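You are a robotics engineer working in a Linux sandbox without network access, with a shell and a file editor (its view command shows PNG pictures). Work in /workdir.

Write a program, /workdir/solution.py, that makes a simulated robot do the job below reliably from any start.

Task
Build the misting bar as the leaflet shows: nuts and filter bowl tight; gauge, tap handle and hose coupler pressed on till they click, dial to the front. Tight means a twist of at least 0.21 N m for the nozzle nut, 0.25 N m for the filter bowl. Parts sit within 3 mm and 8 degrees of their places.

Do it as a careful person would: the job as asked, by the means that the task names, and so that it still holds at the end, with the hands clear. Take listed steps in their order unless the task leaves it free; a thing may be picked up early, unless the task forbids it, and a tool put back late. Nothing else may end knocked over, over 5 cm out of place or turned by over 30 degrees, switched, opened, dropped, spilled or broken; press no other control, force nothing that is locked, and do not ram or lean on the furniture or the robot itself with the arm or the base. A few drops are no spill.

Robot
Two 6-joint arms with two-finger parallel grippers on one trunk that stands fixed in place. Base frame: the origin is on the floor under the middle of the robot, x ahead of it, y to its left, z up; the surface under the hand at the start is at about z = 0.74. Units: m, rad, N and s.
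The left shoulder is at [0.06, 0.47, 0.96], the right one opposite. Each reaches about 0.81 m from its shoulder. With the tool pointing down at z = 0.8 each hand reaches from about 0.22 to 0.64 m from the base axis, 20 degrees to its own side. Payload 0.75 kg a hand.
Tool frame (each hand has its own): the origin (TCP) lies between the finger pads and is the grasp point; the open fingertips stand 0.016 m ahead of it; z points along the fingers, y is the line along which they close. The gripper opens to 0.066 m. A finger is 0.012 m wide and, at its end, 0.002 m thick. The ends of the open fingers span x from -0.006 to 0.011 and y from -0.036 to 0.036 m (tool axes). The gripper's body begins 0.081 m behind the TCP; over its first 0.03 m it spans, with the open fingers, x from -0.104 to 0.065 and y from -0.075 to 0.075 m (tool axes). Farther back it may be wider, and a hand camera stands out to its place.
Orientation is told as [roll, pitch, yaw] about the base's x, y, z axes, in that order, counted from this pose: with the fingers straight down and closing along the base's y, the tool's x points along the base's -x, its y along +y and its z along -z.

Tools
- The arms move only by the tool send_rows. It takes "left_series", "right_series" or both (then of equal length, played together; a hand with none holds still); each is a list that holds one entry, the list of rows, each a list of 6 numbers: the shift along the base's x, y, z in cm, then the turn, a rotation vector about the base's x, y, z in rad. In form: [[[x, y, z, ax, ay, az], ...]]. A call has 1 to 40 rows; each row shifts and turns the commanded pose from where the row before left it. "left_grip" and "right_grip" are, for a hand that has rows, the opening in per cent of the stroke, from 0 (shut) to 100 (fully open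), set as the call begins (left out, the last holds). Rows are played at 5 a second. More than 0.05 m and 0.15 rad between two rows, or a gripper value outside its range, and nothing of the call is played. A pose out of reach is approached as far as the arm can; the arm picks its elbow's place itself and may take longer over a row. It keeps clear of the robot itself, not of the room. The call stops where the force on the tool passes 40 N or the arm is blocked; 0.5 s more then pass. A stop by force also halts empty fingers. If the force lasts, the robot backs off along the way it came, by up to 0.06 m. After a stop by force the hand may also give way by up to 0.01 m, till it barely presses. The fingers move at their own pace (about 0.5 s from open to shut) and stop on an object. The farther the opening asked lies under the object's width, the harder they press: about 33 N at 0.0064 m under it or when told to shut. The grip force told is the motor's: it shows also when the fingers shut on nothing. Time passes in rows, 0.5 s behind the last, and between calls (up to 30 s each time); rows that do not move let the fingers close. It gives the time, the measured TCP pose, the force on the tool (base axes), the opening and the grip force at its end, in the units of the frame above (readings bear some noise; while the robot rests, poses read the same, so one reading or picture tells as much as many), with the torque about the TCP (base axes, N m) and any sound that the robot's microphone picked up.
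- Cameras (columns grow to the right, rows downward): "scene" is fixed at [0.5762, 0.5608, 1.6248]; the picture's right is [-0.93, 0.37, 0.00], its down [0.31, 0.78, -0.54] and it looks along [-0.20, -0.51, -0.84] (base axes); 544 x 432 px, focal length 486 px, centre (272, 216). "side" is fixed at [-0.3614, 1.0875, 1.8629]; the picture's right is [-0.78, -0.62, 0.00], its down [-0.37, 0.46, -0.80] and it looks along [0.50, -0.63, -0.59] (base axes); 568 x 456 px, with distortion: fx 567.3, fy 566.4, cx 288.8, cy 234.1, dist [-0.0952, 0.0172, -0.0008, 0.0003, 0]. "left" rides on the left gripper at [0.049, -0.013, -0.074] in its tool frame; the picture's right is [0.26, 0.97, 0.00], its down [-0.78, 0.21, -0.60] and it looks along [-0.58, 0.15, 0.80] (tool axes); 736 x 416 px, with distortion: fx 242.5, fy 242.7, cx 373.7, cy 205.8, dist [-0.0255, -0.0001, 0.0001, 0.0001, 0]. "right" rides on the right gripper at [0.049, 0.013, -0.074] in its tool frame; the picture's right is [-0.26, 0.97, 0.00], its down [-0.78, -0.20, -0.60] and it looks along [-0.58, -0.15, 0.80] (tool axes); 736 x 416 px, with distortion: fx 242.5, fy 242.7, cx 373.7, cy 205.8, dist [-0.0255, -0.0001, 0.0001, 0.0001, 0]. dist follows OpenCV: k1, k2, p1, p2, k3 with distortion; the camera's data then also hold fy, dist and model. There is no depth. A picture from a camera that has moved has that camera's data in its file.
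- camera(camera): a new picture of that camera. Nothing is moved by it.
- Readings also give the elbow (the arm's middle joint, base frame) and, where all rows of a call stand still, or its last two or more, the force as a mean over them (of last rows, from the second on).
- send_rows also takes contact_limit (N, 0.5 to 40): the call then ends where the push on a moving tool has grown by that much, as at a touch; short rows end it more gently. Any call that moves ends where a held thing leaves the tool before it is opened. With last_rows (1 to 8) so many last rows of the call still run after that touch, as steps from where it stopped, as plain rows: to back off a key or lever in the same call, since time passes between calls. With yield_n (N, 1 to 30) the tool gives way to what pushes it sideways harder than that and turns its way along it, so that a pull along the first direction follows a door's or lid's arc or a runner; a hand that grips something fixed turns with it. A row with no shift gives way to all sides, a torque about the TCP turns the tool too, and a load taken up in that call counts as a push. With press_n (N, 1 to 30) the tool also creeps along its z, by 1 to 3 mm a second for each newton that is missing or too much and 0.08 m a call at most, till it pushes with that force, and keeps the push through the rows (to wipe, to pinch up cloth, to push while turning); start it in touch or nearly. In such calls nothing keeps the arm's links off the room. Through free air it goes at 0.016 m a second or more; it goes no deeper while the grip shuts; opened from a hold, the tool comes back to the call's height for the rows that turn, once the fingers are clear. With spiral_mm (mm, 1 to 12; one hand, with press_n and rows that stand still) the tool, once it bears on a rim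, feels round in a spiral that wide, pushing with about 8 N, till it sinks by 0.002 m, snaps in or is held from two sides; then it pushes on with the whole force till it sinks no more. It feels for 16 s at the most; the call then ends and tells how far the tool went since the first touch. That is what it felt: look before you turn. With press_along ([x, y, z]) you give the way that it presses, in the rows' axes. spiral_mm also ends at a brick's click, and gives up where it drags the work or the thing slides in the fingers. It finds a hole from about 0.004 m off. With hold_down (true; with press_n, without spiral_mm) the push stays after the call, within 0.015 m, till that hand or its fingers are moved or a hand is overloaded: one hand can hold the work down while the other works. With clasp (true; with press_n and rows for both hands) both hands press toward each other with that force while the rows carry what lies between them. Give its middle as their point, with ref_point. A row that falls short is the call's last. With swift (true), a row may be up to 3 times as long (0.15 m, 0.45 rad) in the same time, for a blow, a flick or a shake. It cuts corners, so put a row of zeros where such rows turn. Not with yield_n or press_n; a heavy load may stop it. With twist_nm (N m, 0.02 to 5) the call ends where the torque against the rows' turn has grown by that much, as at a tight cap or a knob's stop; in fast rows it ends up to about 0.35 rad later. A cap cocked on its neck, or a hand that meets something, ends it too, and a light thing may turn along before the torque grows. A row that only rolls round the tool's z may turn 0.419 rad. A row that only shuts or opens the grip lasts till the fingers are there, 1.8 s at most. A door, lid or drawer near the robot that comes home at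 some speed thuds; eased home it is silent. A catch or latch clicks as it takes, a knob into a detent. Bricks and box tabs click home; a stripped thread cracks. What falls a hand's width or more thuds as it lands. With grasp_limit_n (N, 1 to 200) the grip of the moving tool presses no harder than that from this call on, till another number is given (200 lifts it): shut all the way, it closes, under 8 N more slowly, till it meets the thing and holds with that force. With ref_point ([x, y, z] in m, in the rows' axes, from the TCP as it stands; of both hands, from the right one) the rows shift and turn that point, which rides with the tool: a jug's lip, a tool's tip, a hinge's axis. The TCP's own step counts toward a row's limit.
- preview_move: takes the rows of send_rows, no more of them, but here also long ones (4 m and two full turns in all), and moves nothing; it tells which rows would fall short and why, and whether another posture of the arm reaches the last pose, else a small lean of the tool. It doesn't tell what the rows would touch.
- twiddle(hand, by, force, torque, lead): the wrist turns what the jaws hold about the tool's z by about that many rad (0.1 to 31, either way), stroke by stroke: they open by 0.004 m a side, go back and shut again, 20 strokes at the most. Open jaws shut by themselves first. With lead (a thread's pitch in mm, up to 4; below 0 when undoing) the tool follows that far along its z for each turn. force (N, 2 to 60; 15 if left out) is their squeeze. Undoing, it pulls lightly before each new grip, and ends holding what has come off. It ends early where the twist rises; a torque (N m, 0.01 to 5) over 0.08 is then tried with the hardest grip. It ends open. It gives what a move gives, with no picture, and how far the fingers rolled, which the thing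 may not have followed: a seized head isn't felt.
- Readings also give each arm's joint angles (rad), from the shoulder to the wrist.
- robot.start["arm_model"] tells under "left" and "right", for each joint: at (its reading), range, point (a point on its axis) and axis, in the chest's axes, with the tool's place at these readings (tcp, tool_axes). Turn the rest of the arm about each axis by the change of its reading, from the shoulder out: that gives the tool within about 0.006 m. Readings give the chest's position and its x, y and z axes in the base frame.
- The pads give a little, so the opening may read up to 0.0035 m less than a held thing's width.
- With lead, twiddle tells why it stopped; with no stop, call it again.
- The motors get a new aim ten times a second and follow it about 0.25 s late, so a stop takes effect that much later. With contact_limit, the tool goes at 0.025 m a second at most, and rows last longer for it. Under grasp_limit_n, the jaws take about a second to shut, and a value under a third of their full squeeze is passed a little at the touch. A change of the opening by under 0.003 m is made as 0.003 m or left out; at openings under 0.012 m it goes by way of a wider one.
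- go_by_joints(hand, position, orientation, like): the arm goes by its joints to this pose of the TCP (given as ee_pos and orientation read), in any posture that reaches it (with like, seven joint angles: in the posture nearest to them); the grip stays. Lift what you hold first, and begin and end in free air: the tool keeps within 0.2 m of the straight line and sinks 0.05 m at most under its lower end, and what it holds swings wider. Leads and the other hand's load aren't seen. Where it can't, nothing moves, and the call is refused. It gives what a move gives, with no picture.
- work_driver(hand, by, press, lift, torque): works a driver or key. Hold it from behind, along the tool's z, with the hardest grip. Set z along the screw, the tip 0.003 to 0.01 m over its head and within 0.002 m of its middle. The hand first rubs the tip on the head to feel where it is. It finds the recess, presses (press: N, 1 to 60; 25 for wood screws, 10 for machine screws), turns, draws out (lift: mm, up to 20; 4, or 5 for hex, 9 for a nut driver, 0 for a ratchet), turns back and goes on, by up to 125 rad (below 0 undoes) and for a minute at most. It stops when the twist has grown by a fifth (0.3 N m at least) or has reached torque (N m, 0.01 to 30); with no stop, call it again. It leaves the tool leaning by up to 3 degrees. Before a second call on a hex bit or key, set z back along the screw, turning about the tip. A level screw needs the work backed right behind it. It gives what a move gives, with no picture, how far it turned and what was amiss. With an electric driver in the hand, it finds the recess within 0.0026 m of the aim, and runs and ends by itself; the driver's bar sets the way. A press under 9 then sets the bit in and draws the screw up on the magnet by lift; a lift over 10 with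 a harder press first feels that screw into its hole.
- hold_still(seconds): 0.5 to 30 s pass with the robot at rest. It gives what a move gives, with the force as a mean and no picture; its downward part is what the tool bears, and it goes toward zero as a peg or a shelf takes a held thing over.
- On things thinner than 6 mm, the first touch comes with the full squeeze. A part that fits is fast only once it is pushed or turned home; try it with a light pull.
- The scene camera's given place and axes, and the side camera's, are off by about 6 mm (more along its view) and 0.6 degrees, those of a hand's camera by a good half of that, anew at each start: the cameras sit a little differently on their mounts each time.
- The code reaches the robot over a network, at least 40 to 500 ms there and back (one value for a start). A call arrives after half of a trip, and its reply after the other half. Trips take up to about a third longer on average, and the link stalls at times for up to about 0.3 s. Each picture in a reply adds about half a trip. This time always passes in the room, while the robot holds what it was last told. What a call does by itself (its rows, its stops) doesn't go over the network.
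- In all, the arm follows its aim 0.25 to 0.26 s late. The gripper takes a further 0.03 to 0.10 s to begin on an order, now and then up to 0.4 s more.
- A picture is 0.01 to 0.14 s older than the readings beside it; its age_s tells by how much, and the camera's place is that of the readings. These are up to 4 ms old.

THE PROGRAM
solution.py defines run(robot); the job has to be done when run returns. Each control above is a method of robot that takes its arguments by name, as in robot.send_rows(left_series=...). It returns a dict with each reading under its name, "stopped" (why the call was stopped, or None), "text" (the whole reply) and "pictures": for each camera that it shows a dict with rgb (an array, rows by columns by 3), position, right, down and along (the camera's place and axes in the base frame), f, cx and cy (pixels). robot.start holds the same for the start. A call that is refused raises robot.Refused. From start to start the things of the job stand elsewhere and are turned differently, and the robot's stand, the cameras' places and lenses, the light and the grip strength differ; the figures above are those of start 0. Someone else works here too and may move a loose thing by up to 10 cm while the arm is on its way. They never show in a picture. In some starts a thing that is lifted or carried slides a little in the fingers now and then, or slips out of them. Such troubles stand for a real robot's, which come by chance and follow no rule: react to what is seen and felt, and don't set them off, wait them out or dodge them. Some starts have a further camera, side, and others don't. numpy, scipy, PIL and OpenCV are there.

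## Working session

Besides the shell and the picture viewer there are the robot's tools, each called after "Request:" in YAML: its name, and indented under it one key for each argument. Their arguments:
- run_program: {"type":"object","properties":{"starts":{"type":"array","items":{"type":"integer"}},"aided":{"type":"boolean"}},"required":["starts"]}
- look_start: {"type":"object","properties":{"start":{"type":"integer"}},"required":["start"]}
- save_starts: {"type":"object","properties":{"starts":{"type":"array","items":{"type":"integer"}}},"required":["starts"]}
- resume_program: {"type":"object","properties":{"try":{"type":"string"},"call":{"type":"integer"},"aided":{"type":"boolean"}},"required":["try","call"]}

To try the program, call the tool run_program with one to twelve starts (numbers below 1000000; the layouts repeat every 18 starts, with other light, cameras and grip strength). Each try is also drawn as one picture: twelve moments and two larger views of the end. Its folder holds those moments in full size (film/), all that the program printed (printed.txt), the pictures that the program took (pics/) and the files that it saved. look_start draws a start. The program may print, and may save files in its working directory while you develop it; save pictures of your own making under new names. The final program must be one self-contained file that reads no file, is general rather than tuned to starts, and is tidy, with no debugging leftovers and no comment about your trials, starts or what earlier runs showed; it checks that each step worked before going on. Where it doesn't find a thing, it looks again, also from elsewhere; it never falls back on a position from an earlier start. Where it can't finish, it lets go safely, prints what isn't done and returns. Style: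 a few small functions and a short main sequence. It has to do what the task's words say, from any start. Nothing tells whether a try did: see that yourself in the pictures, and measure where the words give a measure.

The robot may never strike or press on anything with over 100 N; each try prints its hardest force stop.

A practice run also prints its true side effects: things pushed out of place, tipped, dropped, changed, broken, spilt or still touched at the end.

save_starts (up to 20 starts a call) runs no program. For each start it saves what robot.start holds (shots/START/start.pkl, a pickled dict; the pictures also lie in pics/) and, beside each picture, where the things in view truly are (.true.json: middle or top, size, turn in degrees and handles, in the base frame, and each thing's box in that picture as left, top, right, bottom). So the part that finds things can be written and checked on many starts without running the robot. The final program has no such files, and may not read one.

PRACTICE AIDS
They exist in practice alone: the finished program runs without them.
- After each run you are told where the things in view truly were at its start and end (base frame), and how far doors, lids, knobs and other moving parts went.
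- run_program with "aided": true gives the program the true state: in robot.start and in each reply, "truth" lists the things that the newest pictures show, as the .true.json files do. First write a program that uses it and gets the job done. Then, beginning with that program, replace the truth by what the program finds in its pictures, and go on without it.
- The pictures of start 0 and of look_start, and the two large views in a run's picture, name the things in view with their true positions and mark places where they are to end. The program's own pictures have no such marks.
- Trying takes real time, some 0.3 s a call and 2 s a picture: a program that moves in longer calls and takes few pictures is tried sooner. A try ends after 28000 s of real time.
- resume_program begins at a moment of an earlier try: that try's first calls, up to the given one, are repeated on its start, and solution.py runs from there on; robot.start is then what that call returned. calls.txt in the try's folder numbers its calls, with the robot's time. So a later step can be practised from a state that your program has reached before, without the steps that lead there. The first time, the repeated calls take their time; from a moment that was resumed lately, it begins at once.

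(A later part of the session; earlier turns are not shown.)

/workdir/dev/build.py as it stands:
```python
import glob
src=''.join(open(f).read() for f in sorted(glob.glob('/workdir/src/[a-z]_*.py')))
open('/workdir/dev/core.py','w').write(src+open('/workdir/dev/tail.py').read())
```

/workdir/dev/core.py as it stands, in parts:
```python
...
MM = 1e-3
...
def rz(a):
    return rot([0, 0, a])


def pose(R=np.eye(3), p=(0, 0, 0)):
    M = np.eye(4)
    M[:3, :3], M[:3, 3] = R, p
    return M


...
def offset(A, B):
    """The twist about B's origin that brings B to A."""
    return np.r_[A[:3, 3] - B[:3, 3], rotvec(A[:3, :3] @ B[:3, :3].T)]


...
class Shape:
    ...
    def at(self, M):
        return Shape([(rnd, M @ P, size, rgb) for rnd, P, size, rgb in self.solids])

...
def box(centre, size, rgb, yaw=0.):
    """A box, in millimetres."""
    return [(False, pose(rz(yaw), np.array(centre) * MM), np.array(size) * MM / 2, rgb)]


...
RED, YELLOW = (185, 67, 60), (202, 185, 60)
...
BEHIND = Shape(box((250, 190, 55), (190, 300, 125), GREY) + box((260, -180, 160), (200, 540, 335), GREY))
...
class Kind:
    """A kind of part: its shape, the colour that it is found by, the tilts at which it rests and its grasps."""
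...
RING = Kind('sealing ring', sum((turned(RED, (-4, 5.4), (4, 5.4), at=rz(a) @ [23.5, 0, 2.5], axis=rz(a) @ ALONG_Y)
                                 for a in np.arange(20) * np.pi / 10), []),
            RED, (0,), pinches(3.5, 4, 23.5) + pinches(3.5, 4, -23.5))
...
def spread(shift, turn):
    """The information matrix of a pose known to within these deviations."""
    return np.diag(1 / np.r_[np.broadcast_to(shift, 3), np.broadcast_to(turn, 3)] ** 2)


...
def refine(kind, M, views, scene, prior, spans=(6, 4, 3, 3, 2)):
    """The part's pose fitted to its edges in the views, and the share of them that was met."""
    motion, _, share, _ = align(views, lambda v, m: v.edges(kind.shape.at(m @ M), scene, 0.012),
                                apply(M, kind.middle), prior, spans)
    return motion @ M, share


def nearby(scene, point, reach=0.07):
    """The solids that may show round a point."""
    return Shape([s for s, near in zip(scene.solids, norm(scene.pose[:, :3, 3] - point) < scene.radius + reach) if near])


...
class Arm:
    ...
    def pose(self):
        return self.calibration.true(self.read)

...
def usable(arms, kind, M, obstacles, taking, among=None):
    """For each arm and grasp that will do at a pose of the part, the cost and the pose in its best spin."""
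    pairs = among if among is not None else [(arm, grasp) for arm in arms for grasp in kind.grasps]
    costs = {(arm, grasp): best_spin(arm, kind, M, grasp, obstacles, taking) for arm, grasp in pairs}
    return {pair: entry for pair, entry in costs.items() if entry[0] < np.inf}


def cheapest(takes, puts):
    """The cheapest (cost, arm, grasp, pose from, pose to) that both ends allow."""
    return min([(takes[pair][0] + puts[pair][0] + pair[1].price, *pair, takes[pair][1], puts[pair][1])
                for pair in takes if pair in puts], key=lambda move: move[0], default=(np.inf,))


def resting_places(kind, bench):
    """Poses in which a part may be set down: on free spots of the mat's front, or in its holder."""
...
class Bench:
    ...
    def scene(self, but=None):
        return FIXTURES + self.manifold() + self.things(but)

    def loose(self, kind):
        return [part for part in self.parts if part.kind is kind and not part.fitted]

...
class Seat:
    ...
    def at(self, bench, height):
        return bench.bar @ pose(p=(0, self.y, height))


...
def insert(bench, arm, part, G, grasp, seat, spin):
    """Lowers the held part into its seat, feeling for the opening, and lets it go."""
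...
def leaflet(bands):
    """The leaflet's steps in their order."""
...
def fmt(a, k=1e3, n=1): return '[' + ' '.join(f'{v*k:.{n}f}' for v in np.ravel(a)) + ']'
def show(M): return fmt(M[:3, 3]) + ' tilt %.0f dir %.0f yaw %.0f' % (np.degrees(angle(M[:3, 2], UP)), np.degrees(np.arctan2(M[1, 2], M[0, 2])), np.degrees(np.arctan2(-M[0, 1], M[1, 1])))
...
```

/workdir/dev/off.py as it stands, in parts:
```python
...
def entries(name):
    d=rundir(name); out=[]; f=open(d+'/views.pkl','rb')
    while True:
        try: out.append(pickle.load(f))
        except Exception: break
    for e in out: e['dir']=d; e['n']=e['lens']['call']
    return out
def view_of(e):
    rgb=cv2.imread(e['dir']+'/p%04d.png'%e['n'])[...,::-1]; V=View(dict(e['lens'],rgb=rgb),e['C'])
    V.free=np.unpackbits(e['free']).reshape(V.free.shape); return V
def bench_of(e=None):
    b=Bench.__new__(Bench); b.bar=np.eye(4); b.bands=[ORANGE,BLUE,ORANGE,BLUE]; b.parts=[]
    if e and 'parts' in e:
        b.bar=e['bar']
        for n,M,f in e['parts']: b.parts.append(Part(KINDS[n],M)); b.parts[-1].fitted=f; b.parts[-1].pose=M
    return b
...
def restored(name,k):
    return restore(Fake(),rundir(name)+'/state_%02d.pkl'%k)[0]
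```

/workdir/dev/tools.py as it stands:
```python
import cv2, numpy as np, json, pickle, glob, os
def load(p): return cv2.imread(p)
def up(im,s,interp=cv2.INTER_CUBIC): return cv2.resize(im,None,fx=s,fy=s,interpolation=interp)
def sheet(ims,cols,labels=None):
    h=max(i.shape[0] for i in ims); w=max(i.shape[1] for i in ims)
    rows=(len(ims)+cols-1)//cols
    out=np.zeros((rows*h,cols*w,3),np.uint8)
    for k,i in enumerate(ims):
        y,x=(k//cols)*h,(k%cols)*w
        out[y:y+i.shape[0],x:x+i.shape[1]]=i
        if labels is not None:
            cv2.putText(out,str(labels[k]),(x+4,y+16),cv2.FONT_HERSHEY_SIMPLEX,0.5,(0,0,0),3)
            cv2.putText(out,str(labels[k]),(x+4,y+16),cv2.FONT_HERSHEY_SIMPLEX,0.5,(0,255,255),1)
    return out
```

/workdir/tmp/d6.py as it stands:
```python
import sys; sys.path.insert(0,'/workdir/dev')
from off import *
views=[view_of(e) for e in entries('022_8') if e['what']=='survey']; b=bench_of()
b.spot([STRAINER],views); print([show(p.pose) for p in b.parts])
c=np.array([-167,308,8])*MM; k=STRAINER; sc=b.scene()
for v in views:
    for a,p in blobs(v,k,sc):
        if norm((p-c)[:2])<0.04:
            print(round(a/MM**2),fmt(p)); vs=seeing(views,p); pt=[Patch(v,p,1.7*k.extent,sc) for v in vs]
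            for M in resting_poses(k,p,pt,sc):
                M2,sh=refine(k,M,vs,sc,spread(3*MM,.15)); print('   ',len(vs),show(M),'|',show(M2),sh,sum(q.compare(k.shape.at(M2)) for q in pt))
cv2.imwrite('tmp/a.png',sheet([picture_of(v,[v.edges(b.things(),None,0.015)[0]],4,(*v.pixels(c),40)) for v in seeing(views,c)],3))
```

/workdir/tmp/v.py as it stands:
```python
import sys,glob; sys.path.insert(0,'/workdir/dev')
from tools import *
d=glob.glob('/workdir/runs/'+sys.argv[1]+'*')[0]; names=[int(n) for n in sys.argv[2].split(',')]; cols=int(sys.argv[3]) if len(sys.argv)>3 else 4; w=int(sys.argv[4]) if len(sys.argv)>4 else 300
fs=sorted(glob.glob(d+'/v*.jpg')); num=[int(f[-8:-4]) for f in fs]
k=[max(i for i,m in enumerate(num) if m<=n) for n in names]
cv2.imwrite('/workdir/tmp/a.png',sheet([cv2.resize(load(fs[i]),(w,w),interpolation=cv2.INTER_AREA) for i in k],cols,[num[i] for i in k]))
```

Request:
run_program:
  starts: [4,2,13,9]

```text
start 4: the program ran to its end; ended at 1093 s after 688 calls; force stops 1, the hardest at 46 N; side effects: none; picture: runs/024_start4/film.png
truly, at the start (base frame, m): misting manifold middle [0.445, -0.03, 0.78], turned -90.0 degrees; tip strainer middle [0.31, 0.409, 0.762], turned 147.0 degrees; misting nozzle middle [0.269, 0.406, 0.76], turned 122.0 degrees; tip strainer middle [0.296, 0.283, 0.762], turned -10.0 degrees; misting nozzle middle [0.276, 0.359, 0.76], turned 93.0 degrees; tip strainer middle [0.296, 0.33, 0.762], turned -10.0 degrees; misting nozzle middle [0.535, 0.313, 0.76], turned -36.0 degrees; tip strainer middle [0.329, 0.223, 0.762], turned 79.0 degrees; misting nozzle middle [0.536, 0.203, 0.76], turned -18.0 degrees; sealing ring middle [0.415, -0.33, 0.759], turned -90.0 degrees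; filter screen middle [0.454, -0.396, 0.775], turned -80.0 degrees; nozzle nut middle [0.273, 0.212, 0.761], turned 58.0 degrees; nozzle nut middle [0.38, 0.372, 0.761], turned -90.0 degrees; nozzle nut middle [0.44, 0.372, 0.761], turned -90.0 degrees; nozzle nut middle [0.5, 0.372, 0.761], turned -90.0 degrees; filter bowl middle [0.318, -0.261, 0.776], turned -177.0 degrees
truly, at the end (base frame, m): misting manifold middle [0.444, -0.03, 0.78], turned -90.0 degrees; tip strainer middle [0.31, 0.409, 0.762], turned 147.0 degrees; misting nozzle middle [0.269, 0.406, 0.76], turned 122.0 degrees; tip strainer middle [0.296, 0.283, 0.762], turned -10.0 degrees; misting nozzle middle [0.276, 0.359, 0.76], turned 93.0 degrees; tip strainer middle [0.296, 0.33, 0.762], turned -10.0 degrees; misting nozzle middle [0.535, 0.313, 0.76], turned -36.0 degrees; tip strainer middle [0.329, 0.223, 0.762], turned 78.0 degrees; misting nozzle middle [0.536, 0.203, 0.76], turned -19.0 degrees; sealing ring middle [0.444, -0.065, 0.796], turned -88.0 degrees; filter screen middle [0.444, -0.064, 0.821], turned -50.0 degrees; nozzle nut middle [0.273, 0.212, 0.761], turned 58.0 degrees; nozzle nut middle [0.38, 0.372, 0.761], turned -90.0 degrees; nozzle nut middle [0.44, 0.372, 0.761], turned -90.0 degrees; nozzle nut middle [0.5, 0.372, 0.761], turned -90.0 degrees; filter bowl middle [0.444, -0.065, 0.826], turned 174.0 degrees
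the sealing ring does not go in
the right arm was stopped: stopped in row 3 (right hand): the force on the tool passed its limit at 46 N (the readings are from after the stop); the commanded pose is now the measured one
the tap handle does not get down
FAILED 16 tap handle
the hose coupler does not sit in its place
the hose coupler cannot be reached
the hose coupler cannot be reached
the hose coupler cannot be reached
ABORT setbacks

start 2: the program ran to its end; ended at 473 s after 235 calls; force stops 0; side effects: none; picture: runs/024_start2/film.png
truly, at the start (base frame, m): misting manifold middle [0.495, -0.08, 0.78], turned -90.0 degrees; tip strainer middle [0.346, 0.163, 0.762], turned -74.0 degrees; misting nozzle middle [0.324, 0.311, 0.76], turned 91.0 degrees; tip strainer middle [0.512, 0.241, 0.762], turned 154.0 degrees; misting nozzle middle [0.6, 0.232, 0.76], turned 37.0 degrees; tip strainer middle [0.596, 0.184, 0.762], turned -159.0 degrees; misting nozzle middle [0.319, 0.27, 0.76], turned -158.0 degrees; tip strainer middle [0.473, 0.238, 0.76], turned 67.0 degrees; misting nozzle middle [0.519, 0.298, 0.756], turned 173.0 degrees; sealing ring middle [0.465, -0.38, 0.759], turned -90.0 degrees; filter screen middle [0.52, -0.542, 0.767], turned 62.0 degrees; nozzle nut middle [0.315, 0.21, 0.761], turned -162.0 degrees; nozzle nut middle [0.434, 0.313, 0.761], turned 25.0 degrees; nozzle nut middle [0.49, 0.322, 0.761], turned -90.0 degrees; nozzle nut middle [0.599, 0.292, 0.761], turned 12.0 degrees; filter bowl middle [0.324, -0.367, 0.776], turned 178.0 degrees
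truly, at the end (base frame, m): misting manifold middle [0.495, -0.08, 0.78], turned -90.0 degrees; tip strainer middle [0.346, 0.163, 0.762], turned -74.0 degrees; misting nozzle middle [0.324, 0.311, 0.76], turned 91.0 degrees; tip strainer middle [0.512, 0.241, 0.762], turned 154.0 degrees; misting nozzle middle [0.6, 0.232, 0.76], turned 37.0 degrees; tip strainer middle [0.596, 0.184, 0.762], turned -159.0 degrees; misting nozzle middle [0.319, 0.27, 0.76], turned -158.0 degrees; tip strainer middle [0.473, 0.237, 0.76], turned 66.0 degrees; misting nozzle middle [0.519, 0.298, 0.756], turned 173.0 degrees; sealing ring middle [0.495, -0.116, 0.796], turned -13.0 degrees; filter screen middle [0.496, -0.115, 0.821], turned 124.0 degrees; nozzle nut middle [0.315, 0.21, 0.761], turned -162.0 degrees; nozzle nut middle [0.434, 0.313, 0.761], turned 25.0 degrees; nozzle nut middle [0.49, 0.322, 0.761], turned -90.0 degrees; nozzle nut middle [0.599, 0.292, 0.761], turned 12.0 degrees; filter bowl middle [0.495, -0.115, 0.826], turned -176.0 degrees
the ring is not down
the gauge cannot be reached
the gauge cannot be reached
the gauge cannot be reached
the gauge cannot be reached
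the gauge cannot be reached
the gauge cannot be reached
ABORT setbacks

start 13: the program ran to its end; ended at 356 s after 181 calls; force stops 0; side effects: none; picture: runs/024_start13/film.png
truly, at the start (base frame, m): misting manifold middle [0.484, -0.126, 0.78], turned -90.0 degrees; tip strainer middle [0.323, 0.12, 0.762], turned 56.0 degrees; misting nozzle middle [0.351, 0.289, 0.76], turned -4.0 degrees; tip strainer middle [0.518, 0.265, 0.762], turned -85.0 degrees; misting nozzle middle [0.412, 0.125, 0.76], turned -2.0 degrees; tip strainer middle [0.469, 0.283, 0.762], turned -112.0 degrees; misting nozzle middle [0.375, 0.108, 0.76], turned -116.0 degrees; tip strainer middle [0.571, 0.135, 0.762], turned 81.0 degrees; misting nozzle middle [0.36, 0.252, 0.756], turned 55.0 degrees; sealing ring middle [0.453, -0.426, 0.759], turned -90.0 degrees; filter screen middle [0.558, -0.616, 0.767], turned 118.0 degrees; nozzle nut middle [0.566, 0.303, 0.761], turned 66.0 degrees; nozzle nut middle [0.419, 0.276, 0.761], turned -90.0 degrees; nozzle nut middle [0.581, 0.2, 0.761], turned 169.0 degrees; nozzle nut middle [0.308, 0.282, 0.761], turned -11.0 degrees; filter bowl middle [0.305, -0.44, 0.776], turned 180.0 degrees
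truly, at the end (base frame, m): misting manifold middle [0.484, -0.126, 0.78], turned -90.0 degrees; tip strainer middle [0.323, 0.12, 0.762], turned 56.0 degrees; misting nozzle middle [0.351, 0.289, 0.76], turned -4.0 degrees; tip strainer middle [0.518, 0.265, 0.762], turned -85.0 degrees; misting nozzle middle [0.412, 0.125, 0.76], turned -2.0 degrees; tip strainer middle [0.469, 0.283, 0.762], turned -112.0 degrees; misting nozzle middle [0.375, 0.108, 0.76], turned -116.0 degrees; tip strainer middle [0.571, 0.135, 0.762], turned 81.0 degrees; misting nozzle middle [0.36, 0.252, 0.756], turned 55.0 degrees; sealing ring middle [0.483, -0.162, 0.796], turned -44.0 degrees; filter screen middle [0.558, -0.616, 0.767], turned 118.0 degrees; nozzle nut middle [0.566, 0.303, 0.761], turned 66.0 degrees; nozzle nut middle [0.419, 0.276, 0.761], turned -90.0 degrees; nozzle nut middle [0.581, 0.2, 0.761], turned 169.0 degrees; nozzle nut middle [0.308, 0.282, 0.761], turned -11.0 degrees; filter bowl middle [0.305, -0.44, 0.776], turned 180.0 degrees
the ring is not down
the ring is not down
the ring is not down
the ring is not down
the ring is not down
the ring is not down
the ring is not down
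ABORT setbacks

start 9: the program ran to its end; ended at 449 s after 235 calls; force stops 0; side effects: none; picture: runs/024_start9/film.png
truly, at the start (base frame, m): misting manifold middle [0.495, -0.03, 0.78], turned -90.0 degrees; tip strainer middle [0.418, 0.211, 0.762], turned -122.0 degrees; misting nozzle middle [0.426, 0.288, 0.759], turned 146.0 degrees; tip strainer middle [0.451, 0.386, 0.762], turned 41.0 degrees; misting nozzle middle [0.375, 0.214, 0.76], turned -175.0 degrees; tip strainer middle [0.429, 0.338, 0.762], turned 107.0 degrees; misting nozzle middle [0.319, 0.29, 0.76], turned -62.0 degrees; tip strainer middle [0.352, 0.334, 0.762], turned 8.0 degrees; misting nozzle middle [0.34, 0.404, 0.76], turned 32.0 degrees; sealing ring middle [0.465, -0.33, 0.759], turned -90.0 degrees; filter screen middle [0.542, -0.514, 0.767], turned -149.0 degrees; nozzle nut middle [0.312, 0.215, 0.761], turned 33.0 degrees; nozzle nut middle [0.597, 0.325, 0.761], turned -111.0 degrees; nozzle nut middle [0.58, 0.404, 0.761], turned -156.0 degrees; nozzle nut middle [0.387, 0.395, 0.761], turned 136.0 degrees; filter bowl middle [0.293, -0.27, 0.776], turned 143.0 degrees
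truly, at the end (base frame, m): misting manifold middle [0.495, -0.03, 0.78], turned -90.0 degrees; tip strainer middle [0.418, 0.211, 0.762], turned -122.0 degrees; misting nozzle middle [0.427, 0.288, 0.759], turned 146.0 degrees; tip strainer middle [0.451, 0.386, 0.762], turned 41.0 degrees; misting nozzle middle [0.375, 0.214, 0.76], turned -175.0 degrees; tip strainer middle [0.429, 0.338, 0.762], turned 107.0 degrees; misting nozzle middle [0.319, 0.29, 0.76], turned -61.0 degrees; tip strainer middle [0.352, 0.334, 0.762], turned 8.0 degrees; misting nozzle middle [0.34, 0.404, 0.76], turned 32.0 degrees; sealing ring middle [0.494, -0.065, 0.796], turned -68.0 degrees; filter screen middle [0.542, -0.514, 0.767], turned -149.0 degrees; nozzle nut middle [0.312, 0.215, 0.761], turned 33.0 degrees; nozzle nut middle [0.597, 0.325, 0.761], turned -111.0 degrees; nozzle nut middle [0.58, 0.404, 0.761], turned -156.0 degrees; nozzle nut middle [0.387, 0.395, 0.761], turned 136.0 degrees; filter bowl middle [0.293, -0.27, 0.776], turned 143.0 degrees
the sealing ring does not sit in its place
the sealing ring does not sit in its place
the ring is not down
the ring is not down
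the ring is not down
the ring is not down
the ring is not down
ABORT setbacks
```

```bash
cd /workdir; for d in runs/024*; do echo "#### $d"; grep -v "found\|in hand\|survey\|turned\|bands" $d/notes.txt | cut -c1-150; done; python tmp/d6.py | cut -c1-150 | head -14
```

```text
#### runs/024_start13
22 == STEP 12 sealing ring real 117 cpu 50
22 sealing ring direct right cost 0.0 lean 0 w [4.0] [-29.9 -300.0 9.3] tilt 0 dir 143 yaw -0 -> [0.0 -35.0 62.5] tilt 0 dir 0 yaw 45
43    sunk, left [0.2]
46    sighted 0.93 True [-0.4 -1.6 0.0 9.4 -12.2 0.0] z [47.9]
56    tamped, left [-0.1]
59    sighted 0.86 True [0.1 -1.6 0.0 -24.1 14.3 0.0] z [48.5]
59 SETBACK the ring is not down
66    sighted 0.69 True [-0.2 -1.3 0.0 2.4 -58.0 0.3] z [45.8]
74    tamped, left [0.1]
77    sighted 0.91 True [-0.4 -1.4 0.0 9.0 7.8 -0.0] z [47.7]
77 SETBACK the ring is not down
84    sighted 0.74 True [-0.4 -0.9 0.0 12.3 -55.1 -0.1] z [46.8]
97    tamped, left [0.1]
100    sighted 0.88 True [-0.3 -1.5 0.0 -26.0 20.5 0.0] z [48.5]
100 SETBACK the ring is not down
107    sighted 0.72 True [-0.5 -0.9 0.0 6.5 -58.8 -0.2] z [46.6]
116    tamped, left [0.2]
119    sighted 0.88 True [-0.5 -1.4 0.0 1.8 8.7 0.0] z [48.0]
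119 SETBACK the ring is not down
126    sighted 0.69 True [-0.4 -1.3 0.0 12.8 -67.9 0.1] z [46.0]
138    tamped, left [0.1]
141    sighted 0.86 True [-0.3 -1.4 0.0 -27.4 9.5 0.1] z [48.6]
141 SETBACK the ring is not down
148    sighted 0.69 True [-0.3 -0.8 0.0 6.1 -57.4 -0.1] z [46.6]
157    tamped, left [0.1]
160    sighted 0.90 True [-0.6 -1.3 0.0 -17.6 11.8 0.0] z [48.3]
160 SETBACK the ring is not down
167    sighted 0.64 True [-0.4 -1.0 0.0 -13.3 -67.9 0.3] z [46.3]
178    tamped, left [0.2]
181    sighted 0.89 True [-0.8 -1.1 0.0 8.0 -4.5 -0.0] z [47.9]
181 SETBACK the ring is not down
181 ABORT setbacks real 260 cpu 63
#### runs/024_start2
22 == STEP 12 sealing ring real 106 cpu 43
22 sealing ring direct right cost 0.1 lean 0 w [4.0] [-30.0 -300.0 9.5] tilt 0 dir 171 yaw 0 -> [0.0 -35.0 62.5] tilt 0 dir 0 yaw 75
45    sunk, left [-1.3]
48    sighted 0.81 True [-1.0 -0.1 -0.0 -77.2 -222.1 1.4] z [55.3]
61    tamped, left [1.3]
64    sighted 0.90 True [-0.2 -1.5 0.0 -7.8 -11.1 -0.0] z [48.1]
64 SETBACK the ring is not down
71    sighted 0.67 True [0.3 -0.8 0.0 -4.4 -55.8 0.2] z [47.6]
84    tamped, left [1.4]
87    sighted 0.86 True [0.2 -1.6 0.0 -6.2 -6.1 -0.0] z [47.5]
87 == STEP 13 filter screen real 172 cpu 52
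87 filter screen direct right cost 0.1 lean 12 w [25.0] [25.5 -462.5 -7.5] tilt 0 dir 37 yaw -16 -> [-0.3 -34.7 46.8] tilt 0 dir -91 yaw 45
108    sunk, left [-0.4]
111    sighted 0.74 True [-1.0 0.1 -0.0 -3.1 26.6 -0.0] z [46.3]
111 == STEP 14 filter bowl real 195 cpu 56
111 filter bowl direct right cost 0.2 lean 12 w [46.2] [-170.8 -287.1 0.0] tilt 0 dir 133 yaw 0 -> [0.2 -34.7 57.5] tilt 0 dir -96 yaw 30
145    sunk, left [0.1]
148    sighted 0.57 True [0.4 0.3 0.0 4.3 -12.2 0.0] z [56.8]
148 screw right lean 0 yaws 2.62 -2.20
200    sighted 0.43 True [0.1 0.4 -0.0 9.8 -11.4 -0.0] z [51.5]
200 == STEP 15 gauge real 333 cpu 65
200 SETBACK the gauge cannot be reached
207 SETBACK the gauge cannot be reached
214 SETBACK the gauge cannot be reached
221 SETBACK the gauge cannot be reached
228 SETBACK the gauge cannot be reached
235 SETBACK the gauge cannot be reached
235 ABORT setbacks real 363 cpu 69
#### runs/024_start4
22 == STEP 12 sealing ring real 112 cpu 44
22 sealing ring direct right cost 0.0 lean 0 w [4.0] [-29.9 -300.0 9.5] tilt 0 dir 161 yaw 1 -> [0.0 -35.0 62.5] tilt 0 dir 0 yaw 75
43    sunk, left [5.0]
53    sunk, left [4.6]
63    sunk, left [4.5]
73    sunk, left [4.3]
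83    sunk, left [4.0]
93    sunk, left [4.0]
103    sunk, left [3.9]
113    sunk, left [7.5]
122    sunk, left [7.2]
123 SETBACK the sealing ring does not go in
126 SETBACK the right arm was stopped: stopped in row 3 (right hand): the force on the tool passed its limit at 46 N (the readings are from after the 
145 sealing ring direct right cost 0.1 lean 0 w [4.0] [-33.3 -302.0 9.8] tilt 0 dir 173 yaw 12 -> [0.3 -34.6 62.5] tilt 0 dir -166 yaw 15
165    sunk, left [-1.8]
168    sighted 0.80 True [-0.4 -0.2 0.0 -3.4 14.3 0.0] z [48.1]
178    tamped, left [-0.1]
181    sighted 0.78 True [0.1 -0.2 0.0 0.4 2.8 0.0] z [47.4]
181 == STEP 13 filter screen real 295 cpu 60
181 filter screen direct right cost 0.1 lean 12 w [25.0] [9.0 -366.0 0.0] tilt 0 dir -20 yaw 15 -> [0.3 -34.4 46.8] tilt 0 dir -137 yaw 45
203    sunk, left [-0.9]
206    sighted 0.77 True [-0.5 -0.6 0.2 -26.7 8.6 0.0] z [46.5]
206 == STEP 14 filter bowl real 319 cpu 64
206 filter bowl direct right cost 0.1 lean 12 w [46.2] [-127.1 -231.2 0.0] tilt 0 dir -95 yaw 45 -> [0.5 -34.4 57.5] tilt 0 dir -132 yaw 45
242    sunk, left [-0.2]
245    sighted 0.64 True [0.5 0.3 0.0 13.6 -9.4 -0.0] z [57.3]
245 screw right lean 0 yaws 2.83 -1.99
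299    sighted 0.60 True [0.3 0.0 0.0 0.2 -13.5 -0.0] z [52.1]
299 == STEP 15 gauge real 451 cpu 73
299 gauge direct right cost 0.0 lean 0 w [41.4] [-30.3 -385.1 3.8] tilt 0 dir 177 yaw -0 -> [0.1 -104.8 44.0] tilt 0 dir -107 yaw 0
318    sunk, left [8.6]
328    sunk, left [-0.7]
331    sighted 0.83 True [-0.6 0.1 0.0 13.5 3.2 -0.1] z [43.3]
348    sighted 0.77 True [-0.2 0.0 0.0 -1.4 -2.2 2.7] z [42.4]
348 == STEP 16 tap handle real 492 cpu 75
348 tap handle detour right cost 34.3 lean 103 w [43.3] [-109.9 -312.9 7.6] tilt 96 dir -83 yaw 97 -> [-154.2 -139.9 8.0] tilt 98 dir -120 yaw 60
368 tap handle detour right cost 34.3 lean 103 w [43.3] [-153.3 -139.2 7.9] tilt 98 dir -120 yaw 60 -> [-154.2 10.1 8.0] tilt 98 dir -120 yaw 60
385 SETBACK the tap handle does not get down
402    sighted 0.00 0.0 [-0.0 -0.1 0.4 -2.1 0.7 13.0] z [50.8]
402 tap handle detour right cost 34.2 lean 90 w [43.3] [-152.8 -139.8 7.2] tilt 93 dir -120 yaw 60 -> [-154.2 10.1 8.0] tilt 98 dir -120 yaw 60
423 tap handle detour left cost 34.5 lean 103 w [43.3] [-153.2 10.8 8.1] tilt 98 dir -121 yaw -121 -> [-165.8 160.1 8.0] tilt 98 dir -60 yaw -60
445 tap handle detour left cost 34.3 lean 103 w [43.3] [-165.8 161.7 7.8] tilt 97 dir -60 yaw -60 -> [-115.8 120.1 8.0] tilt 98 dir -60 yaw -60
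467 tap handle detour left cost 34.3 lean 103 w [43.3] [-116.1 120.0 7.9] tilt 97 dir -60 yaw -60 -> [-165.8 10.1 8.0] tilt 98 dir -60 yaw -60
492 tap handle detour left cost 34.4 lean 103 w [43.3] [-164.4 10.0 7.9] tilt 97 dir -60 yaw -60 -> [-165.8 160.1 8.0] tilt 98 dir -60 yaw -60
515 tap handle detour left cost 34.4 lean 103 w [43.3] [-166.5 161.2 7.9] tilt 97 dir -60 yaw -60 -> [-115.8 120.1 8.0] tilt 98 dir -60 yaw -60
533 tap handle detour left cost 34.3 lean 103 w [43.3] [-116.5 120.2 7.9] tilt 97 dir -60 yaw -60 -> [-165.8 10.1 8.0] tilt 98 dir -60 yaw -60
556 tap handle detour left cost 34.4 lean 103 w [43.3] [-165.8 10.2 7.9] tilt 97 dir -60 yaw -60 -> [-165.8 160.1 8.0] tilt 98 dir -60 yaw -60
580 tap handle detour left cost 34.4 lean 103 w [43.3] [-166.4 160.3 7.9] tilt 97 dir -60 yaw -60 -> [-115.8 120.1 8.0] tilt 98 dir -60 yaw -60
600 tap handle detour left cost 34.4 lean 103 w [43.3] [-115.0 118.6 8.0] tilt 98 dir -60 yaw -60 -> [-165.8 10.1 8.0] tilt 98 dir -60 yaw -60
622 FAILED 16
622 == STEP 17 hose coupler real 750 cpu 113
622 hose coupler direct right cost 0.0 lean 0 w [28.0] [-114.9 -380.1 0.0] tilt 0 dir 98 yaw 15 -> [-1.2 -214.5 46.0] tilt 0 dir -110 yaw 30
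646    sunk, left [0.2]
649    sighted 0.37 True [-0.2 -0.4 -0.0 -11.7 6.1 -0.0] z [44.9]
667    sighted 0.00 0.0 [0.1 0.0 -0.0 1.9 -7.2 -0.0] z [44.7]
667 SETBACK the hose coupler does not sit in its place
674    sighted 0.00 0.0 [0.1 0.1 1.8 1.5 2.0 0.0] z [47.8]
674 SETBACK the hose coupler cannot be reached
681    sighted 0.00 0.0 [0.0 -0.0 -0.0 -0.9 -3.7 0.0] z [45.9]
681 SETBACK the hose coupler cannot be reached
688    sighted 0.00 0.0 [-0.0 -0.0 0.0 -0.5 -1.2 0.0] z [46.0]
688 SETBACK the hose coupler cannot be reached
688 ABORT setbacks real 828 cpu 132
#### runs/024_start9
22 == STEP 12 sealing ring real 105 cpu 45
22 sealing ring direct right cost 0.3 lean 12 w [4.0] [-29.9 -300.0 9.4] tilt 0 dir -155 yaw 0 -> [0.0 -35.0 62.5] tilt 0 dir 0 yaw 15
41    sunk, left [3.5]
48    sunk, left [3.3]
59    sunk, left [3.3]
69    sunk, left [3.7]
79    sunk, left [3.4]
86    sunk, left [3.6]
93    sunk, left [3.8]
105    sunk, left [0.8]
108    sighted 0.86 False [-0.4 -1.0 0.0 298.3 63.3 0.2] z [54.8]
108 SETBACK the sealing ring does not sit in its place
115    sighted 0.85 True [-0.1 -1.1 0.0 287.1 47.0 -0.4] z [54.3]
126    tamped, left [2.7]
129    sighted 0.90 False [0.3 -0.9 0.0 220.5 231.4 0.9] z [55.1]
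129 SETBACK the sealing ring does not sit in its place
136    sighted 0.88 True [1.6 -1.2 0.0 216.4 204.6 0.6] z [54.1]
149    tamped, left [1.6]
152    sighted 0.89 True [-1.9 -0.6 0.0 -16.1 21.9 0.0] z [48.7]
152 SETBACK the ring is not down
159    sighted 0.67 True [-0.8 -0.4 0.0 9.2 -68.4 -0.0] z [46.3]
172    tamped, left [2.5]
175    sighted 0.88 True [-0.8 -1.1 0.0 -9.1 -20.0 -0.0] z [47.9]
175 SETBACK the ring is not down
182    sighted 0.76 True [-1.2 -0.2 0.0 4.8 -30.7 0.0] z [47.4]
194    tamped, left [2.3]
197    sighted 0.93 True [-1.0 -1.0 0.0 -11.4 -14.6 0.0] z [47.9]
197 SETBACK the ring is not down
204    sighted 0.74 True [-1.1 -0.2 0.0 9.8 -57.1 0.1] z [47.2]
213    tamped, left [2.7]
216    sighted 0.93 True [-1.0 -1.0 0.0 -7.4 -14.7 -0.0] z [47.8]
216 SETBACK the ring is not down
223    sighted 0.64 True [-0.6 -1.1 0.0 5.3 -61.4 0.5] z [45.8]
232    tamped, left [2.5]
235    sighted 0.91 True [-0.9 -0.9 0.0 -6.6 -16.0 0.0] z [47.7]
235 SETBACK the ring is not down
235 ABORT setbacks real 334 cpu 57
['[-187.0 392.2 0.0] tilt 0 dir -20 yaw 0', '[-190.0 316.9 0.0] tilt 0 dir -66 yaw 0', '[-93.0 314.8 0.0] tilt 0 dir -168 yaw 0']
351 [-175.9 312.8 14.2]
    2 [-159.0 311.7 3.4] tilt 50 dir 180 yaw 180 | [-159.2 312.4 3.5] tilt 53 dir -179 yaw -179 0.2857142857142857 [190.2591 345.244  473.    ]
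    2 [-162.8 323.4 3.4] tilt 50 dir -140 yaw -140 | [-162.7 324.9 4.6] tilt 54 dir -140 yaw -140 0.2261904761904762 [139.945 334.414 474.   ]
    2 [-177.1 311.7 -0.1] tilt 0 dir 0 yaw -0 | [-177.6 311.6 0.3] tilt 0 dir 180 yaw -0 0.2926829268292683 [113.7225 265.6984 418.    ]
    2 [-174.0 329.5 3.4] tilt 50 dir -100 yaw -100 | [-174.3 330.1 3.9] tilt 51 dir -106 yaw -103 0.27848101265822783 [120.3395 304.5897 434.    ]
    2 [-154.8 312.8 5.7] tilt 80 dir 180 yaw 180 | [-154.2 312.4 5.2] tilt 81 dir 179 yaw 179 0.28421052631578947 [200.5453 376.8855 479.    ]
    2 [-180.7 336.1 5.7] tilt 80 dir -80 yaw -80 | [-181.2 334.3 4.5] tilt 79 dir -77 yaw -77 0.20202020202020202 [114.6394 313.1253 475.    ]
    2 [-161.6 325.4 5.7] tilt 80 dir -140 yaw -140 | [-161.9 324.8 5.6] tilt 81 dir -143 yaw -143 0.2753623188405797 [123.6938 272.6639 424.    ]
    2 [-179.4 314.0 28.3] tilt 180 dir 0 yaw -0 | [-179.5 313.4 28.4] tilt 178 dir -29 yaw -0 0.26595744680851063 [ 22.9392 112.406  362.    ]
322 [-178.5 312.4 14.2]
    2 [-158.1 312.4 3.4] tilt 50 dir 180 yaw 180 | [-158.0 312.2 3.8] tilt 52 dir 179 yaw 179 0.26881720430107525 [202.1695 367.4241 488.    ]
    2 [-163.0 324.2 3.4] tilt 50 dir -140 yaw -140 | [-162.9 325.5 4.5] tilt 56 dir -137 yaw -138 0.2261904761904762 [144.8386 340.5911 486.    ]
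    2 [-174.2 330.3 3.4] tilt 50 dir -100 yaw -100 | [-174.1 330.5 4.0] tilt 51 dir -106 yaw -103 0.22784810126582278 [120.4352 307.5735 435.    ]
```

```bash
cd /workdir; awk '$1>=36 && $1<=46 || $1>=119 && $1<=134 || $1>=646 && $1<=674' runs/024_start4/trace.txt | grep -v "look bar" | cut -c1-150; python tmp/v.py 024_start4 39,116,168,181,649,667,674,348 4 300
```

```text
36 r 1  e [-0.9 0.2 1.4] [-4 -5 1] z 70.0 w 4.6 F [-1.1 -1.9 0.1] T [-0.05 0.11 0.01] 
37    fit sealing ring share 0.44 gain 0.59 good 0.68 [-0.7 -4.6 2.9] [-145 39 -13]
37 ##    in hand [4.6 -0.6 -2.8 0.9 150.1 12.7]
38 r 2  e [-0.5 0.5 -2.0] [-0 2 5] z 65.7 w 4.6 F [3.9 2.6 0.3] T [-0.04 0.01 -0.01] 
39 r 1  e [0.7 -0.4 -2.1] [-6 0 0] z 65.9 w 4.6 F [1.2 1.7 -0.8] T [0.00 -0.06 0.03] 
40 r 1  e [0.4 -0.9 -1.9] [-5 1 -5] z 65.7 w 4.6 F [-4.3 -5.5 4.8] T [-0.04 0.01 -0.05] 
41 r 1  e [-0.1 -1.1 -2.1] [-4 3 1] z 65.8 w 4.6 F [-3.3 -3.6 6.9] T [-0.15 0.09 -0.01] 
42 r 1  e [-0.4 -1.2 -2.1] [-5 5 1] z 65.8 w 4.6 F [0.2 0.8 11.6] T [-0.19 0.01 -0.02] 
43 r 3  e [-0.4 -1.3 -3.7] [-7 8 1] z 65.8 w 4.6 F [-0.7 -0.2 14.3] T [-0.27 0.02 0.00] 
43 ##    sunk, left [5.0]
44 r 1  e [-0.3 -1.3 -2.1] [-6 6 -2] z 65.8 w 4.6 F [-0.5 0.0 10.5] T [0.05 -0.12 -0.03] 
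45 r 1  e [-1.4 -0.9 -1.5] [-0 1 1] z 70.2 w 4.6 F [-2.1 -1.1 -1.6] T [0.05 -0.05 0.01] 
46 r 1  e [-0.3 0.9 3.0] [1 1 1] z 65.7 w 4.6 F [2.6 4.0 1.6] T [-0.09 0.04 0.00] 
119 r 1  e [-0.8 -0.9 -4.3] [-11 6 3] z 64.8 w 4.4 F [-4.0 -7.7 33.4] T [-0.05 -0.13 -0.02] 
120 r 1  e [-0.8 -0.9 -4.3] [-7 5 0] z 64.8 w 4.4 F [-6.4 -9.5 30.1] T [-0.02 -0.10 -0.05] 
121 r 1  e [-0.8 -1.0 -4.3] [-7 5 0] z 64.8 w 4.4 F [-6.5 -9.7 32.8] T [-0.14 -0.04 -0.05] 
122 r 3  e [-1.0 -1.1 -5.9] [-5 8 -3] z 64.7 w 4.4 F [-11.3 -14.1 33.6] T [-0.05 -0.09 -0.06] 
122 ##    sunk, left [7.2]
123 r 1  e [-1.0 -1.0 -4.2] [-3 8 -7] z 64.7 w 4.4 F [-7.7 -11.7 35.4] T [-0.04 -0.16 -0.06] 
123 ## SETBACK the sealing ring does not go in
124 r 3  e [-1.0 -1.1 -4.2] [-3 8 -7] z 64.7 w 4.4 F [-8.2 -10.8 35.9] T [-0.05 -0.18 -0.04] 
125 r 22  e [7.5 6.7 30.9] [32 -23 -11] z 15.0 w 4.4 F [0.1 0.6 2.2] T [-0.05 0.09 -0.02] 
126 r 3  e [7.4 6.7 17.3] [33 -21 -15] z 13.6 w 4.4 F [-1.7 -0.6 4.5] T [0.04 -0.01 0.04] stopped in row 3 (right hand): the force on the tool passed 
126 ## SETBACK the right arm was stopped: stopped in row 3 (right hand): the force on the tool passed its limit at 46 N (the readings are from after t
127 r 3  e [0.0 -0.0 0.0] [-2 0 -1] z 13.6 w 4.4 F [-1.4 -0.6 3.9] T [-0.01 0.06 0.01] 
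128 r 13  e [0.7 0.9 0.6] [-4 -3 2] z 45.3 w 4.4 F [0.9 0.4 1.5] T [-0.04 0.05 -0.02] 
129 r 3  e [0.8 1.2 2.2] [-3 -6 2] z 28.8 w 4.4 F [0.0 -0.4 2.8] T [-0.06 0.06 0.03] 
130 r 1  e [1.5 0.4 2.3] [2 -6 1] z 28.7 w 4.4 F [-1.2 -0.2 0.8] T [0.05 0.00 -0.02] 
131 r 1  e [-0.3 -0.9 -0.9] [3 -0 -1] z 31.8 w 4.4 F [0.2 0.3 -2.4] T [0.04 -0.06 -0.01] 
132 r 3  e [-1.4 -1.2 -1.7] [3 3 -1] z 29.9 w 4.4 F [0.1 0.1 1.1] T [-0.10 0.09 0.02] 
133 r 3  e [-0.9 -0.5 -2.2] [1 3 -1] z 27.6 w 4.4 F [0.7 0.3 1.4] T [-0.07 0.07 0.03] 
134 r 3  e [-0.4 0.1 -2.5] [2 2 1] z 25.2 w 4.4 F [0.8 0.3 1.4] T [-0.04 0.07 0.00] 
646 r 3  e [-0.2 0.0 0.5] [0 1 1] z 59.9 w 26.2 F [-0.0 0.1 9.5] T [-0.10 0.10 0.03] 
646 ##    sunk, left [0.2]
647 r 2  e [0.3 0.5 1.1] [1 -0 1] z 59.3 w 43.1 F [0.8 0.2 2.8] T [-0.01 0.06 0.02] 
648 r 4  e [-0.8 1.0 0.8] [-1 -0 3] z 88.5 w 43.1 F [0.5 0.0 -2.7] T [0.08 -0.09 0.00] 
649    fit hose coupler share 0.37 gain 0.43 good 0.92 [-0.2 -0.4 -1.1] [-12 6 -0]
649    fit hose coupler share 0.37 gain 0.44 good 0.92 [-0.2 -0.4 0.4] [-13 6 -0]
649 ##    sighted 0.37 True [-0.2 -0.4 -0.0 -11.7 6.1 -0.0] z [44.9]
650 r 8  e [-1.5 0.5 -0.9] [-3 6 -2] z 119.9 w 10.3 F [-0.4 0.6 0.6] T [-0.01 0.06 -0.04] 
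651 r 3  e [-1.1 0.6 -0.5] [1 1 -2] z 105.5 w 10.3 F [1.0 0.3 0.7] T [-0.06 0.09 0.03] 
652 r 1  e [0.1 0.7 1.5] [2 -1 -3] z 103.5 w 10.3 F [1.9 0.3 0.8] T [-0.04 0.04 0.01] 
653 r 3  e [-0.0 0.5 -0.1] [0 0 -2] z 103.1 w 10.3 F [0.6 -0.0 1.5] T [-0.02 0.02 0.01] 
654 r 3  e [-0.1 0.2 -0.4] [1 -2 -0] z 101.4 w 10.3 F [0.4 -0.3 1.2] T [-0.05 0.09 0.00] 
655 r 3  e [0.2 0.4 -1.0] [-0 0 -1] z 100.0 w 10.3 F [1.0 -0.5 1.2] T [-0.05 0.03 -0.02] 
656 r 3  e [0.2 0.5 1.0] [3 -3 -1] z 96.0 w 10.3 F [-0.3 -0.5 0.8] T [-0.04 0.03 0.01] 
657 r 4 p10 e [2.7 1.8 5.8] [4 -10 2] z 93.2 w 10.3 F [3.0 1.1 2.3] T [0.09 -0.14 -0.03] 
658 r 4 p15 e [2.9 1.9 7.2] [4 -11 6] z 91.8 w 10.3 F [2.6 0.7 6.3] T [-0.04 0.09 0.01] 
659 r 4 p20 e [2.8 1.9 7.3] [6 -10 6] z 91.7 w 10.3 F [2.3 1.3 8.5] T [0.05 -0.09 -0.06] 
660 r 4 p25 e [2.9 2.0 7.7] [6 -12 10] z 91.3 w 10.3 F [3.7 1.6 13.1] T [-0.02 0.03 -0.05] 
661 r 4 p30 e [2.9 2.1 7.9] [6 -12 10] z 91.1 w 10.3 F [4.2 1.7 16.0] T [-0.04 0.10 -0.04] 
662 r 4 p35 e [2.9 2.2 8.2] [6 -12 10] z 90.8 w 10.3 F [6.1 3.1 17.4] T [-0.04 0.05 -0.04] 
663 r 4 p40 e [2.8 2.2 8.4] [6 -10 9] z 90.6 w 10.3 F [6.7 3.2 20.0] T [-0.02 0.07 -0.02] 
664 r 4 p45 e [2.5 2.3 8.7] [6 -10 9] z 90.3 w 10.3 F [6.8 3.7 21.9] T [-0.07 0.08 -0.03] 
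665 r 5  e [-1.8 -1.5 -1.0] [-2 4 4] z 120.0 w 10.3 F [2.6 1.3 -1.4] T [-0.07 0.06 0.02] 
666 r 2  e [-2.1 -1.6 -1.4] [-3 5 4] z 120.4 w 40.3 F [2.3 1.3 -1.1] T [-0.03 0.09 -0.03] 
667    fit hose coupler share 0.09 gain -0.42 good 0.42 [0.1 0.0 -1.3] [2 -7 -0]
667    fit hose coupler share 0.10 gain -0.42 good 0.42 [0.0 0.0 -0.3] [1 -1 -0]
667 ##    sighted 0.00 0.0 [0.1 0.0 -0.0 1.9 -7.2 -0.0] z [44.7]
667 ## SETBACK the hose coupler does not sit in its place
668 r 3  e [-2.1 -1.9 -2.0] [-4 6 4] z 121.0 w 40.3 F [2.2 1.4 -1.1] T [-0.02 0.05 -0.01] 
669 r 2  e [-1.8 -1.6 -2.4] [-3 5 4] z 121.4 w 52.4 F [0.2 -0.3 -1.5] T [0.06 -0.09 0.01] 
670 r 4  e [0.2 0.1 0.5] [2 -2 2] z 151.0 w 52.4 F [0.2 0.0 -2.3] T [0.03 -0.03 0.00] 
671 r 5  e [-0.4 -1.9 -0.3] [-6 -0 -2] z 172.5 w 66.0 F [3.4 2.2 -1.5] T [-0.07 0.03 0.01] 
673 r 17  e [0.9 0.1 0.4] [2 -2 -3] z 171.7 w 66.0 F [-2.0 -1.2 -0.4] T [-0.02 0.01 0.03] 
674    fit hose coupler share 0.03 gain -0.62 good 0.29 [0.1 0.1 1.8] [2 2 0]
674    fit hose coupler share 0.04 gain -0.60 good 0.29 [0.0 -0.0 -0.5] [1 -5 0]
674 ##    sighted 0.00 0.0 [0.1 0.1 1.8 1.5 2.0 0.0] z [47.8]
674 ## found hose coupler 504 [98.4 -147.9 14.2] tilt 88 dir -140 yaw 40
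674 ## SETBACK the hose coupler cannot be reached
```

View /workdir/tmp/a.png

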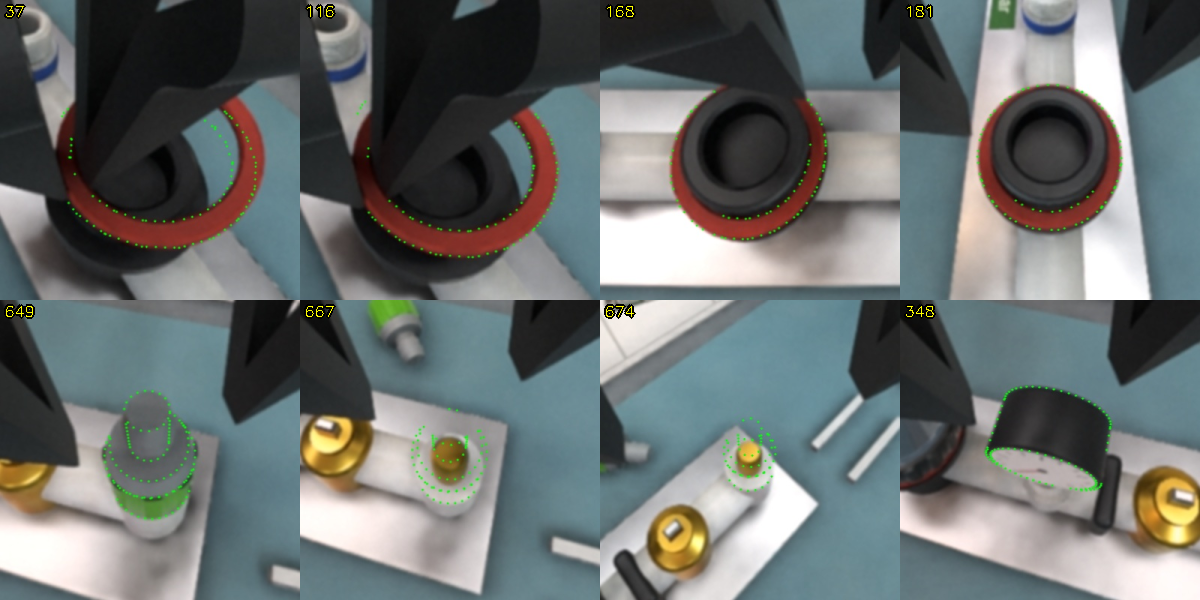

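```bash
cd /workdir; cat > tmp/r1.py <<'E'
import sys; sys.path.insert(0,'/workdir/dev')
from off import *
def ring(ri,ro,h,n=24):
    return Kind('r',sum((box(rz(a)@[(ri+ro)/2,0,h/2],(ro-ri,2*ro*np.tan(np.pi/n)*.98,h),RED,a) for a in np.arange(n)*2*np.pi/n),[]),RED,(0,),[])
data=[]
for name,ns in (('024_13',(46,59,77,100,141)),('024_9',(152,175,197)),('024_4',(168,181)),('024_2',(64,87))):
    for e in entries(name):
        if e['n'] in ns and e['what']=='look': b=bench_of(e); b.parts=[]; data.append((view_of(e),b.bar@pose(p=(0,-.035,.046)),b.scene()))
    for e in [e for e in entries(name) if e['what']=='look'][:2]: b=bench_of(e); b.parts=[]; data.append((view_of(e),pose(p=(-.03,-.3,.0095)),b.scene()))
for k,lab in [(RING,'old')]+[(ring(*p),p) for p in ((21.2,26.4,4),(21.2,26.8,4),(20.8,26.4,4),(21.6,26.8,4),(21,26.6,4.5))]:
    D=[];S=[]
    for v,M,sc in data:
        M2,sh=refine(k,M,[v],nearby(sc,M[:3,3]),spread([2*MM,2*MM,12*MM],[.1,.1,1e-3]),(8,6,4,3,2)); D.append(offset(M2,M)[:5]); S.append(sh)
    D=np.array(D); hi=np.array([M[2,3]>.03 for _,M,_ in data]); S=np.array(S)
    print(lab,'seat',fmt(D[hi].mean(0)),fmt(D[hi].std(0)),'%.2f'%S[hi].mean(),'rails',fmt(D[~hi].mean(0)),'%.2f'%S[~hi].mean())
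E
python tmp/r1.py
cat > tmp/p3.py <<'E'
import sys; sys.path.insert(0,'/workdir/dev')
from off import *
b=restored(sys.argv[1],int(sys.argv[2])); seat=leaflet(b.bands)[int(sys.argv[2])]; kind=seat.kind; goal=seat.at(b,seat.release)
desc=lambda pair,e:'%s l%.0f w%.0f c%.1f'%(pair[0].hand[0],np.degrees(np.arctan2(pair[1].G[0,2]+pair[1].G[1,2],-pair[1].G[2,2])),pair[1].width*1e3,e[0])
top=lambda d:', '.join(desc(p,e) for p,e in sorted(d.items(),key=lambda t:t[1][0]) if p[1].price%1==0)[:420]
for part in b.loose(kind):
    ob=b.scene(part)+BEHIND; print(show(part.pose))
    takes=usable(b.arms,kind,part.pose,ob,True); print('takes',top(takes))
    puts=usable(b.arms,kind,goal,ob,False); print('puts',top(puts))
    res=[]
    for M in resting_places(kind,b):
        f=cheapest(takes,usable(None,kind,M,ob,False,takes)); s=cheapest(usable(None,kind,M,ob,True,puts),puts); res.append((min(f[0],99)+min(s[0],99),f[0],s[0],show(M)))
    print(len(res)); [print('  %.1f %.1f %.1f %s'%r) for r in sorted(res)[:3]]
E
python tmp/p3.py 024_4 16; python tmp/p3.py 024_2 15
```

```text
old seat [-0.5 -1.1 2.0 -7.5 0.7] [0.5 0.5 0.4 10.6 13.0] 0.87 rails [-0.3 0.1 0.5 1.9 8.7] 0.95
(21.2, 26.4, 4) seat [-0.3 -0.6 0.1 -0.5 -1.8] [0.5 0.5 0.5 18.8 11.1] 0.75 rails [0.4 -0.0 -1.3 2.0 2.6] 0.68
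(21.2, 26.8, 4) seat [-0.1 0.0 -1.9 17.7 -4.2] [0.4 0.6 0.4 19.2 20.5] 0.79 rails [0.9 -0.2 -3.2 -3.0 -21.2] 0.76
(20.8, 26.4, 4) seat [-0.3 -0.6 -0.1 25.3 -7.6] [0.4 0.5 0.4 21.7 24.9] 0.75 rails [0.2 0.0 -1.5 -3.2 -19.8] 0.72
(21.6, 26.8, 4) seat [-0.1 0.0 -1.6 -10.7 1.1] [0.4 0.5 0.4 15.4 12.2] 0.78 rails [1.1 -0.2 -2.9 2.1 11.3] 0.66
(21, 26.6, 4.5) seat [-0.2 -0.3 -1.5 22.0 -6.2] [0.4 0.5 0.4 23.6 23.0] 0.77 rails [0.6 -0.1 -2.9 -3.9 -21.3] 0.74
[-109.9 -312.9 7.6] tilt 96 dir -83 yaw -83
takes r l-103 w43 c1.9, r l90 w43 c2.0, r l-90 w43 c2.0, r l103 w43 c2.2, r l77 w43 c2.9, r l-120 w43 c3.0, r l-77 w43 c3.3
puts r l0 w9 c0.1, r l-12 w9 c0.1, r l12 w9 c0.2, r l24 w9 c0.5, r l-24 w9 c0.6, r l-34 w9 c1.0, r l34 w9 c1.0, r l-42 w9 c1.4, r l42 w9 c1.6, r l-50 w9 c1.9, r l50 w9 c2.2, r l-57 w9 c2.4, r l57 w9 c2.7, r l64 w9 c3.3, r l-64 w9 c5.4
108
  99.1 inf 0.1 [-160.0 0.0 0.0] tilt 0 dir 0 yaw -20
  99.1 inf 0.1 [-160.0 0.0 0.0] tilt 0 dir 0 yaw 160
  99.1 inf 0.1 [-160.0 -150.0 0.0] tilt 0 dir 0 yaw -40
[-39.2 -338.8 11.6] tilt 90 dir -21 yaw 159
takes 
puts r l0 w41 c0.0, r l12 w41 c0.1, r l24 w41 c0.4, r l-12 w41 c0.4, r l0 w41 c0.5, r l12 w41 c0.5, r l24 w41 c0.7, r l-12 w41 c0.8, r l34 w41 c0.9, r l34 w41 c1.0, r l42 w41 c1.5, r l42 w41 c1.5, r l50 w41 c2.2, r l50 w41 c2.4, r l57 w41 c2.9, r l57 w41 c3.2, r l64 w41 c3.5, r l64 w41 c3.9
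120
  99.0 inf 0.0 [-29.9 -385.2 3.7] tilt 0 dir 0 yaw -0
  99.0 inf 0.0 [-29.9 -385.2 3.7] tilt 0 dir 0 yaw -30
  99.0 inf 0.0 [-29.9 -385.2 3.7] tilt 0 dir 0 yaw 30
```

```bash
cd /workdir; python - <<'E'
import sys; sys.path.insert(0,'dev')
from tools import *
ims=[]
for s in (2,4,9,13,15,16):
    f=glob.glob(f'shots/{s}/**/*scene*.png',recursive=True)[0]; ims.append(cv2.resize(load(f),(408,324),interpolation=cv2.INTER_AREA))
cv2.imwrite('tmp/a.png',sheet(ims,3,(2,4,9,13,15,16)))
E
```

```text
(no output)
```

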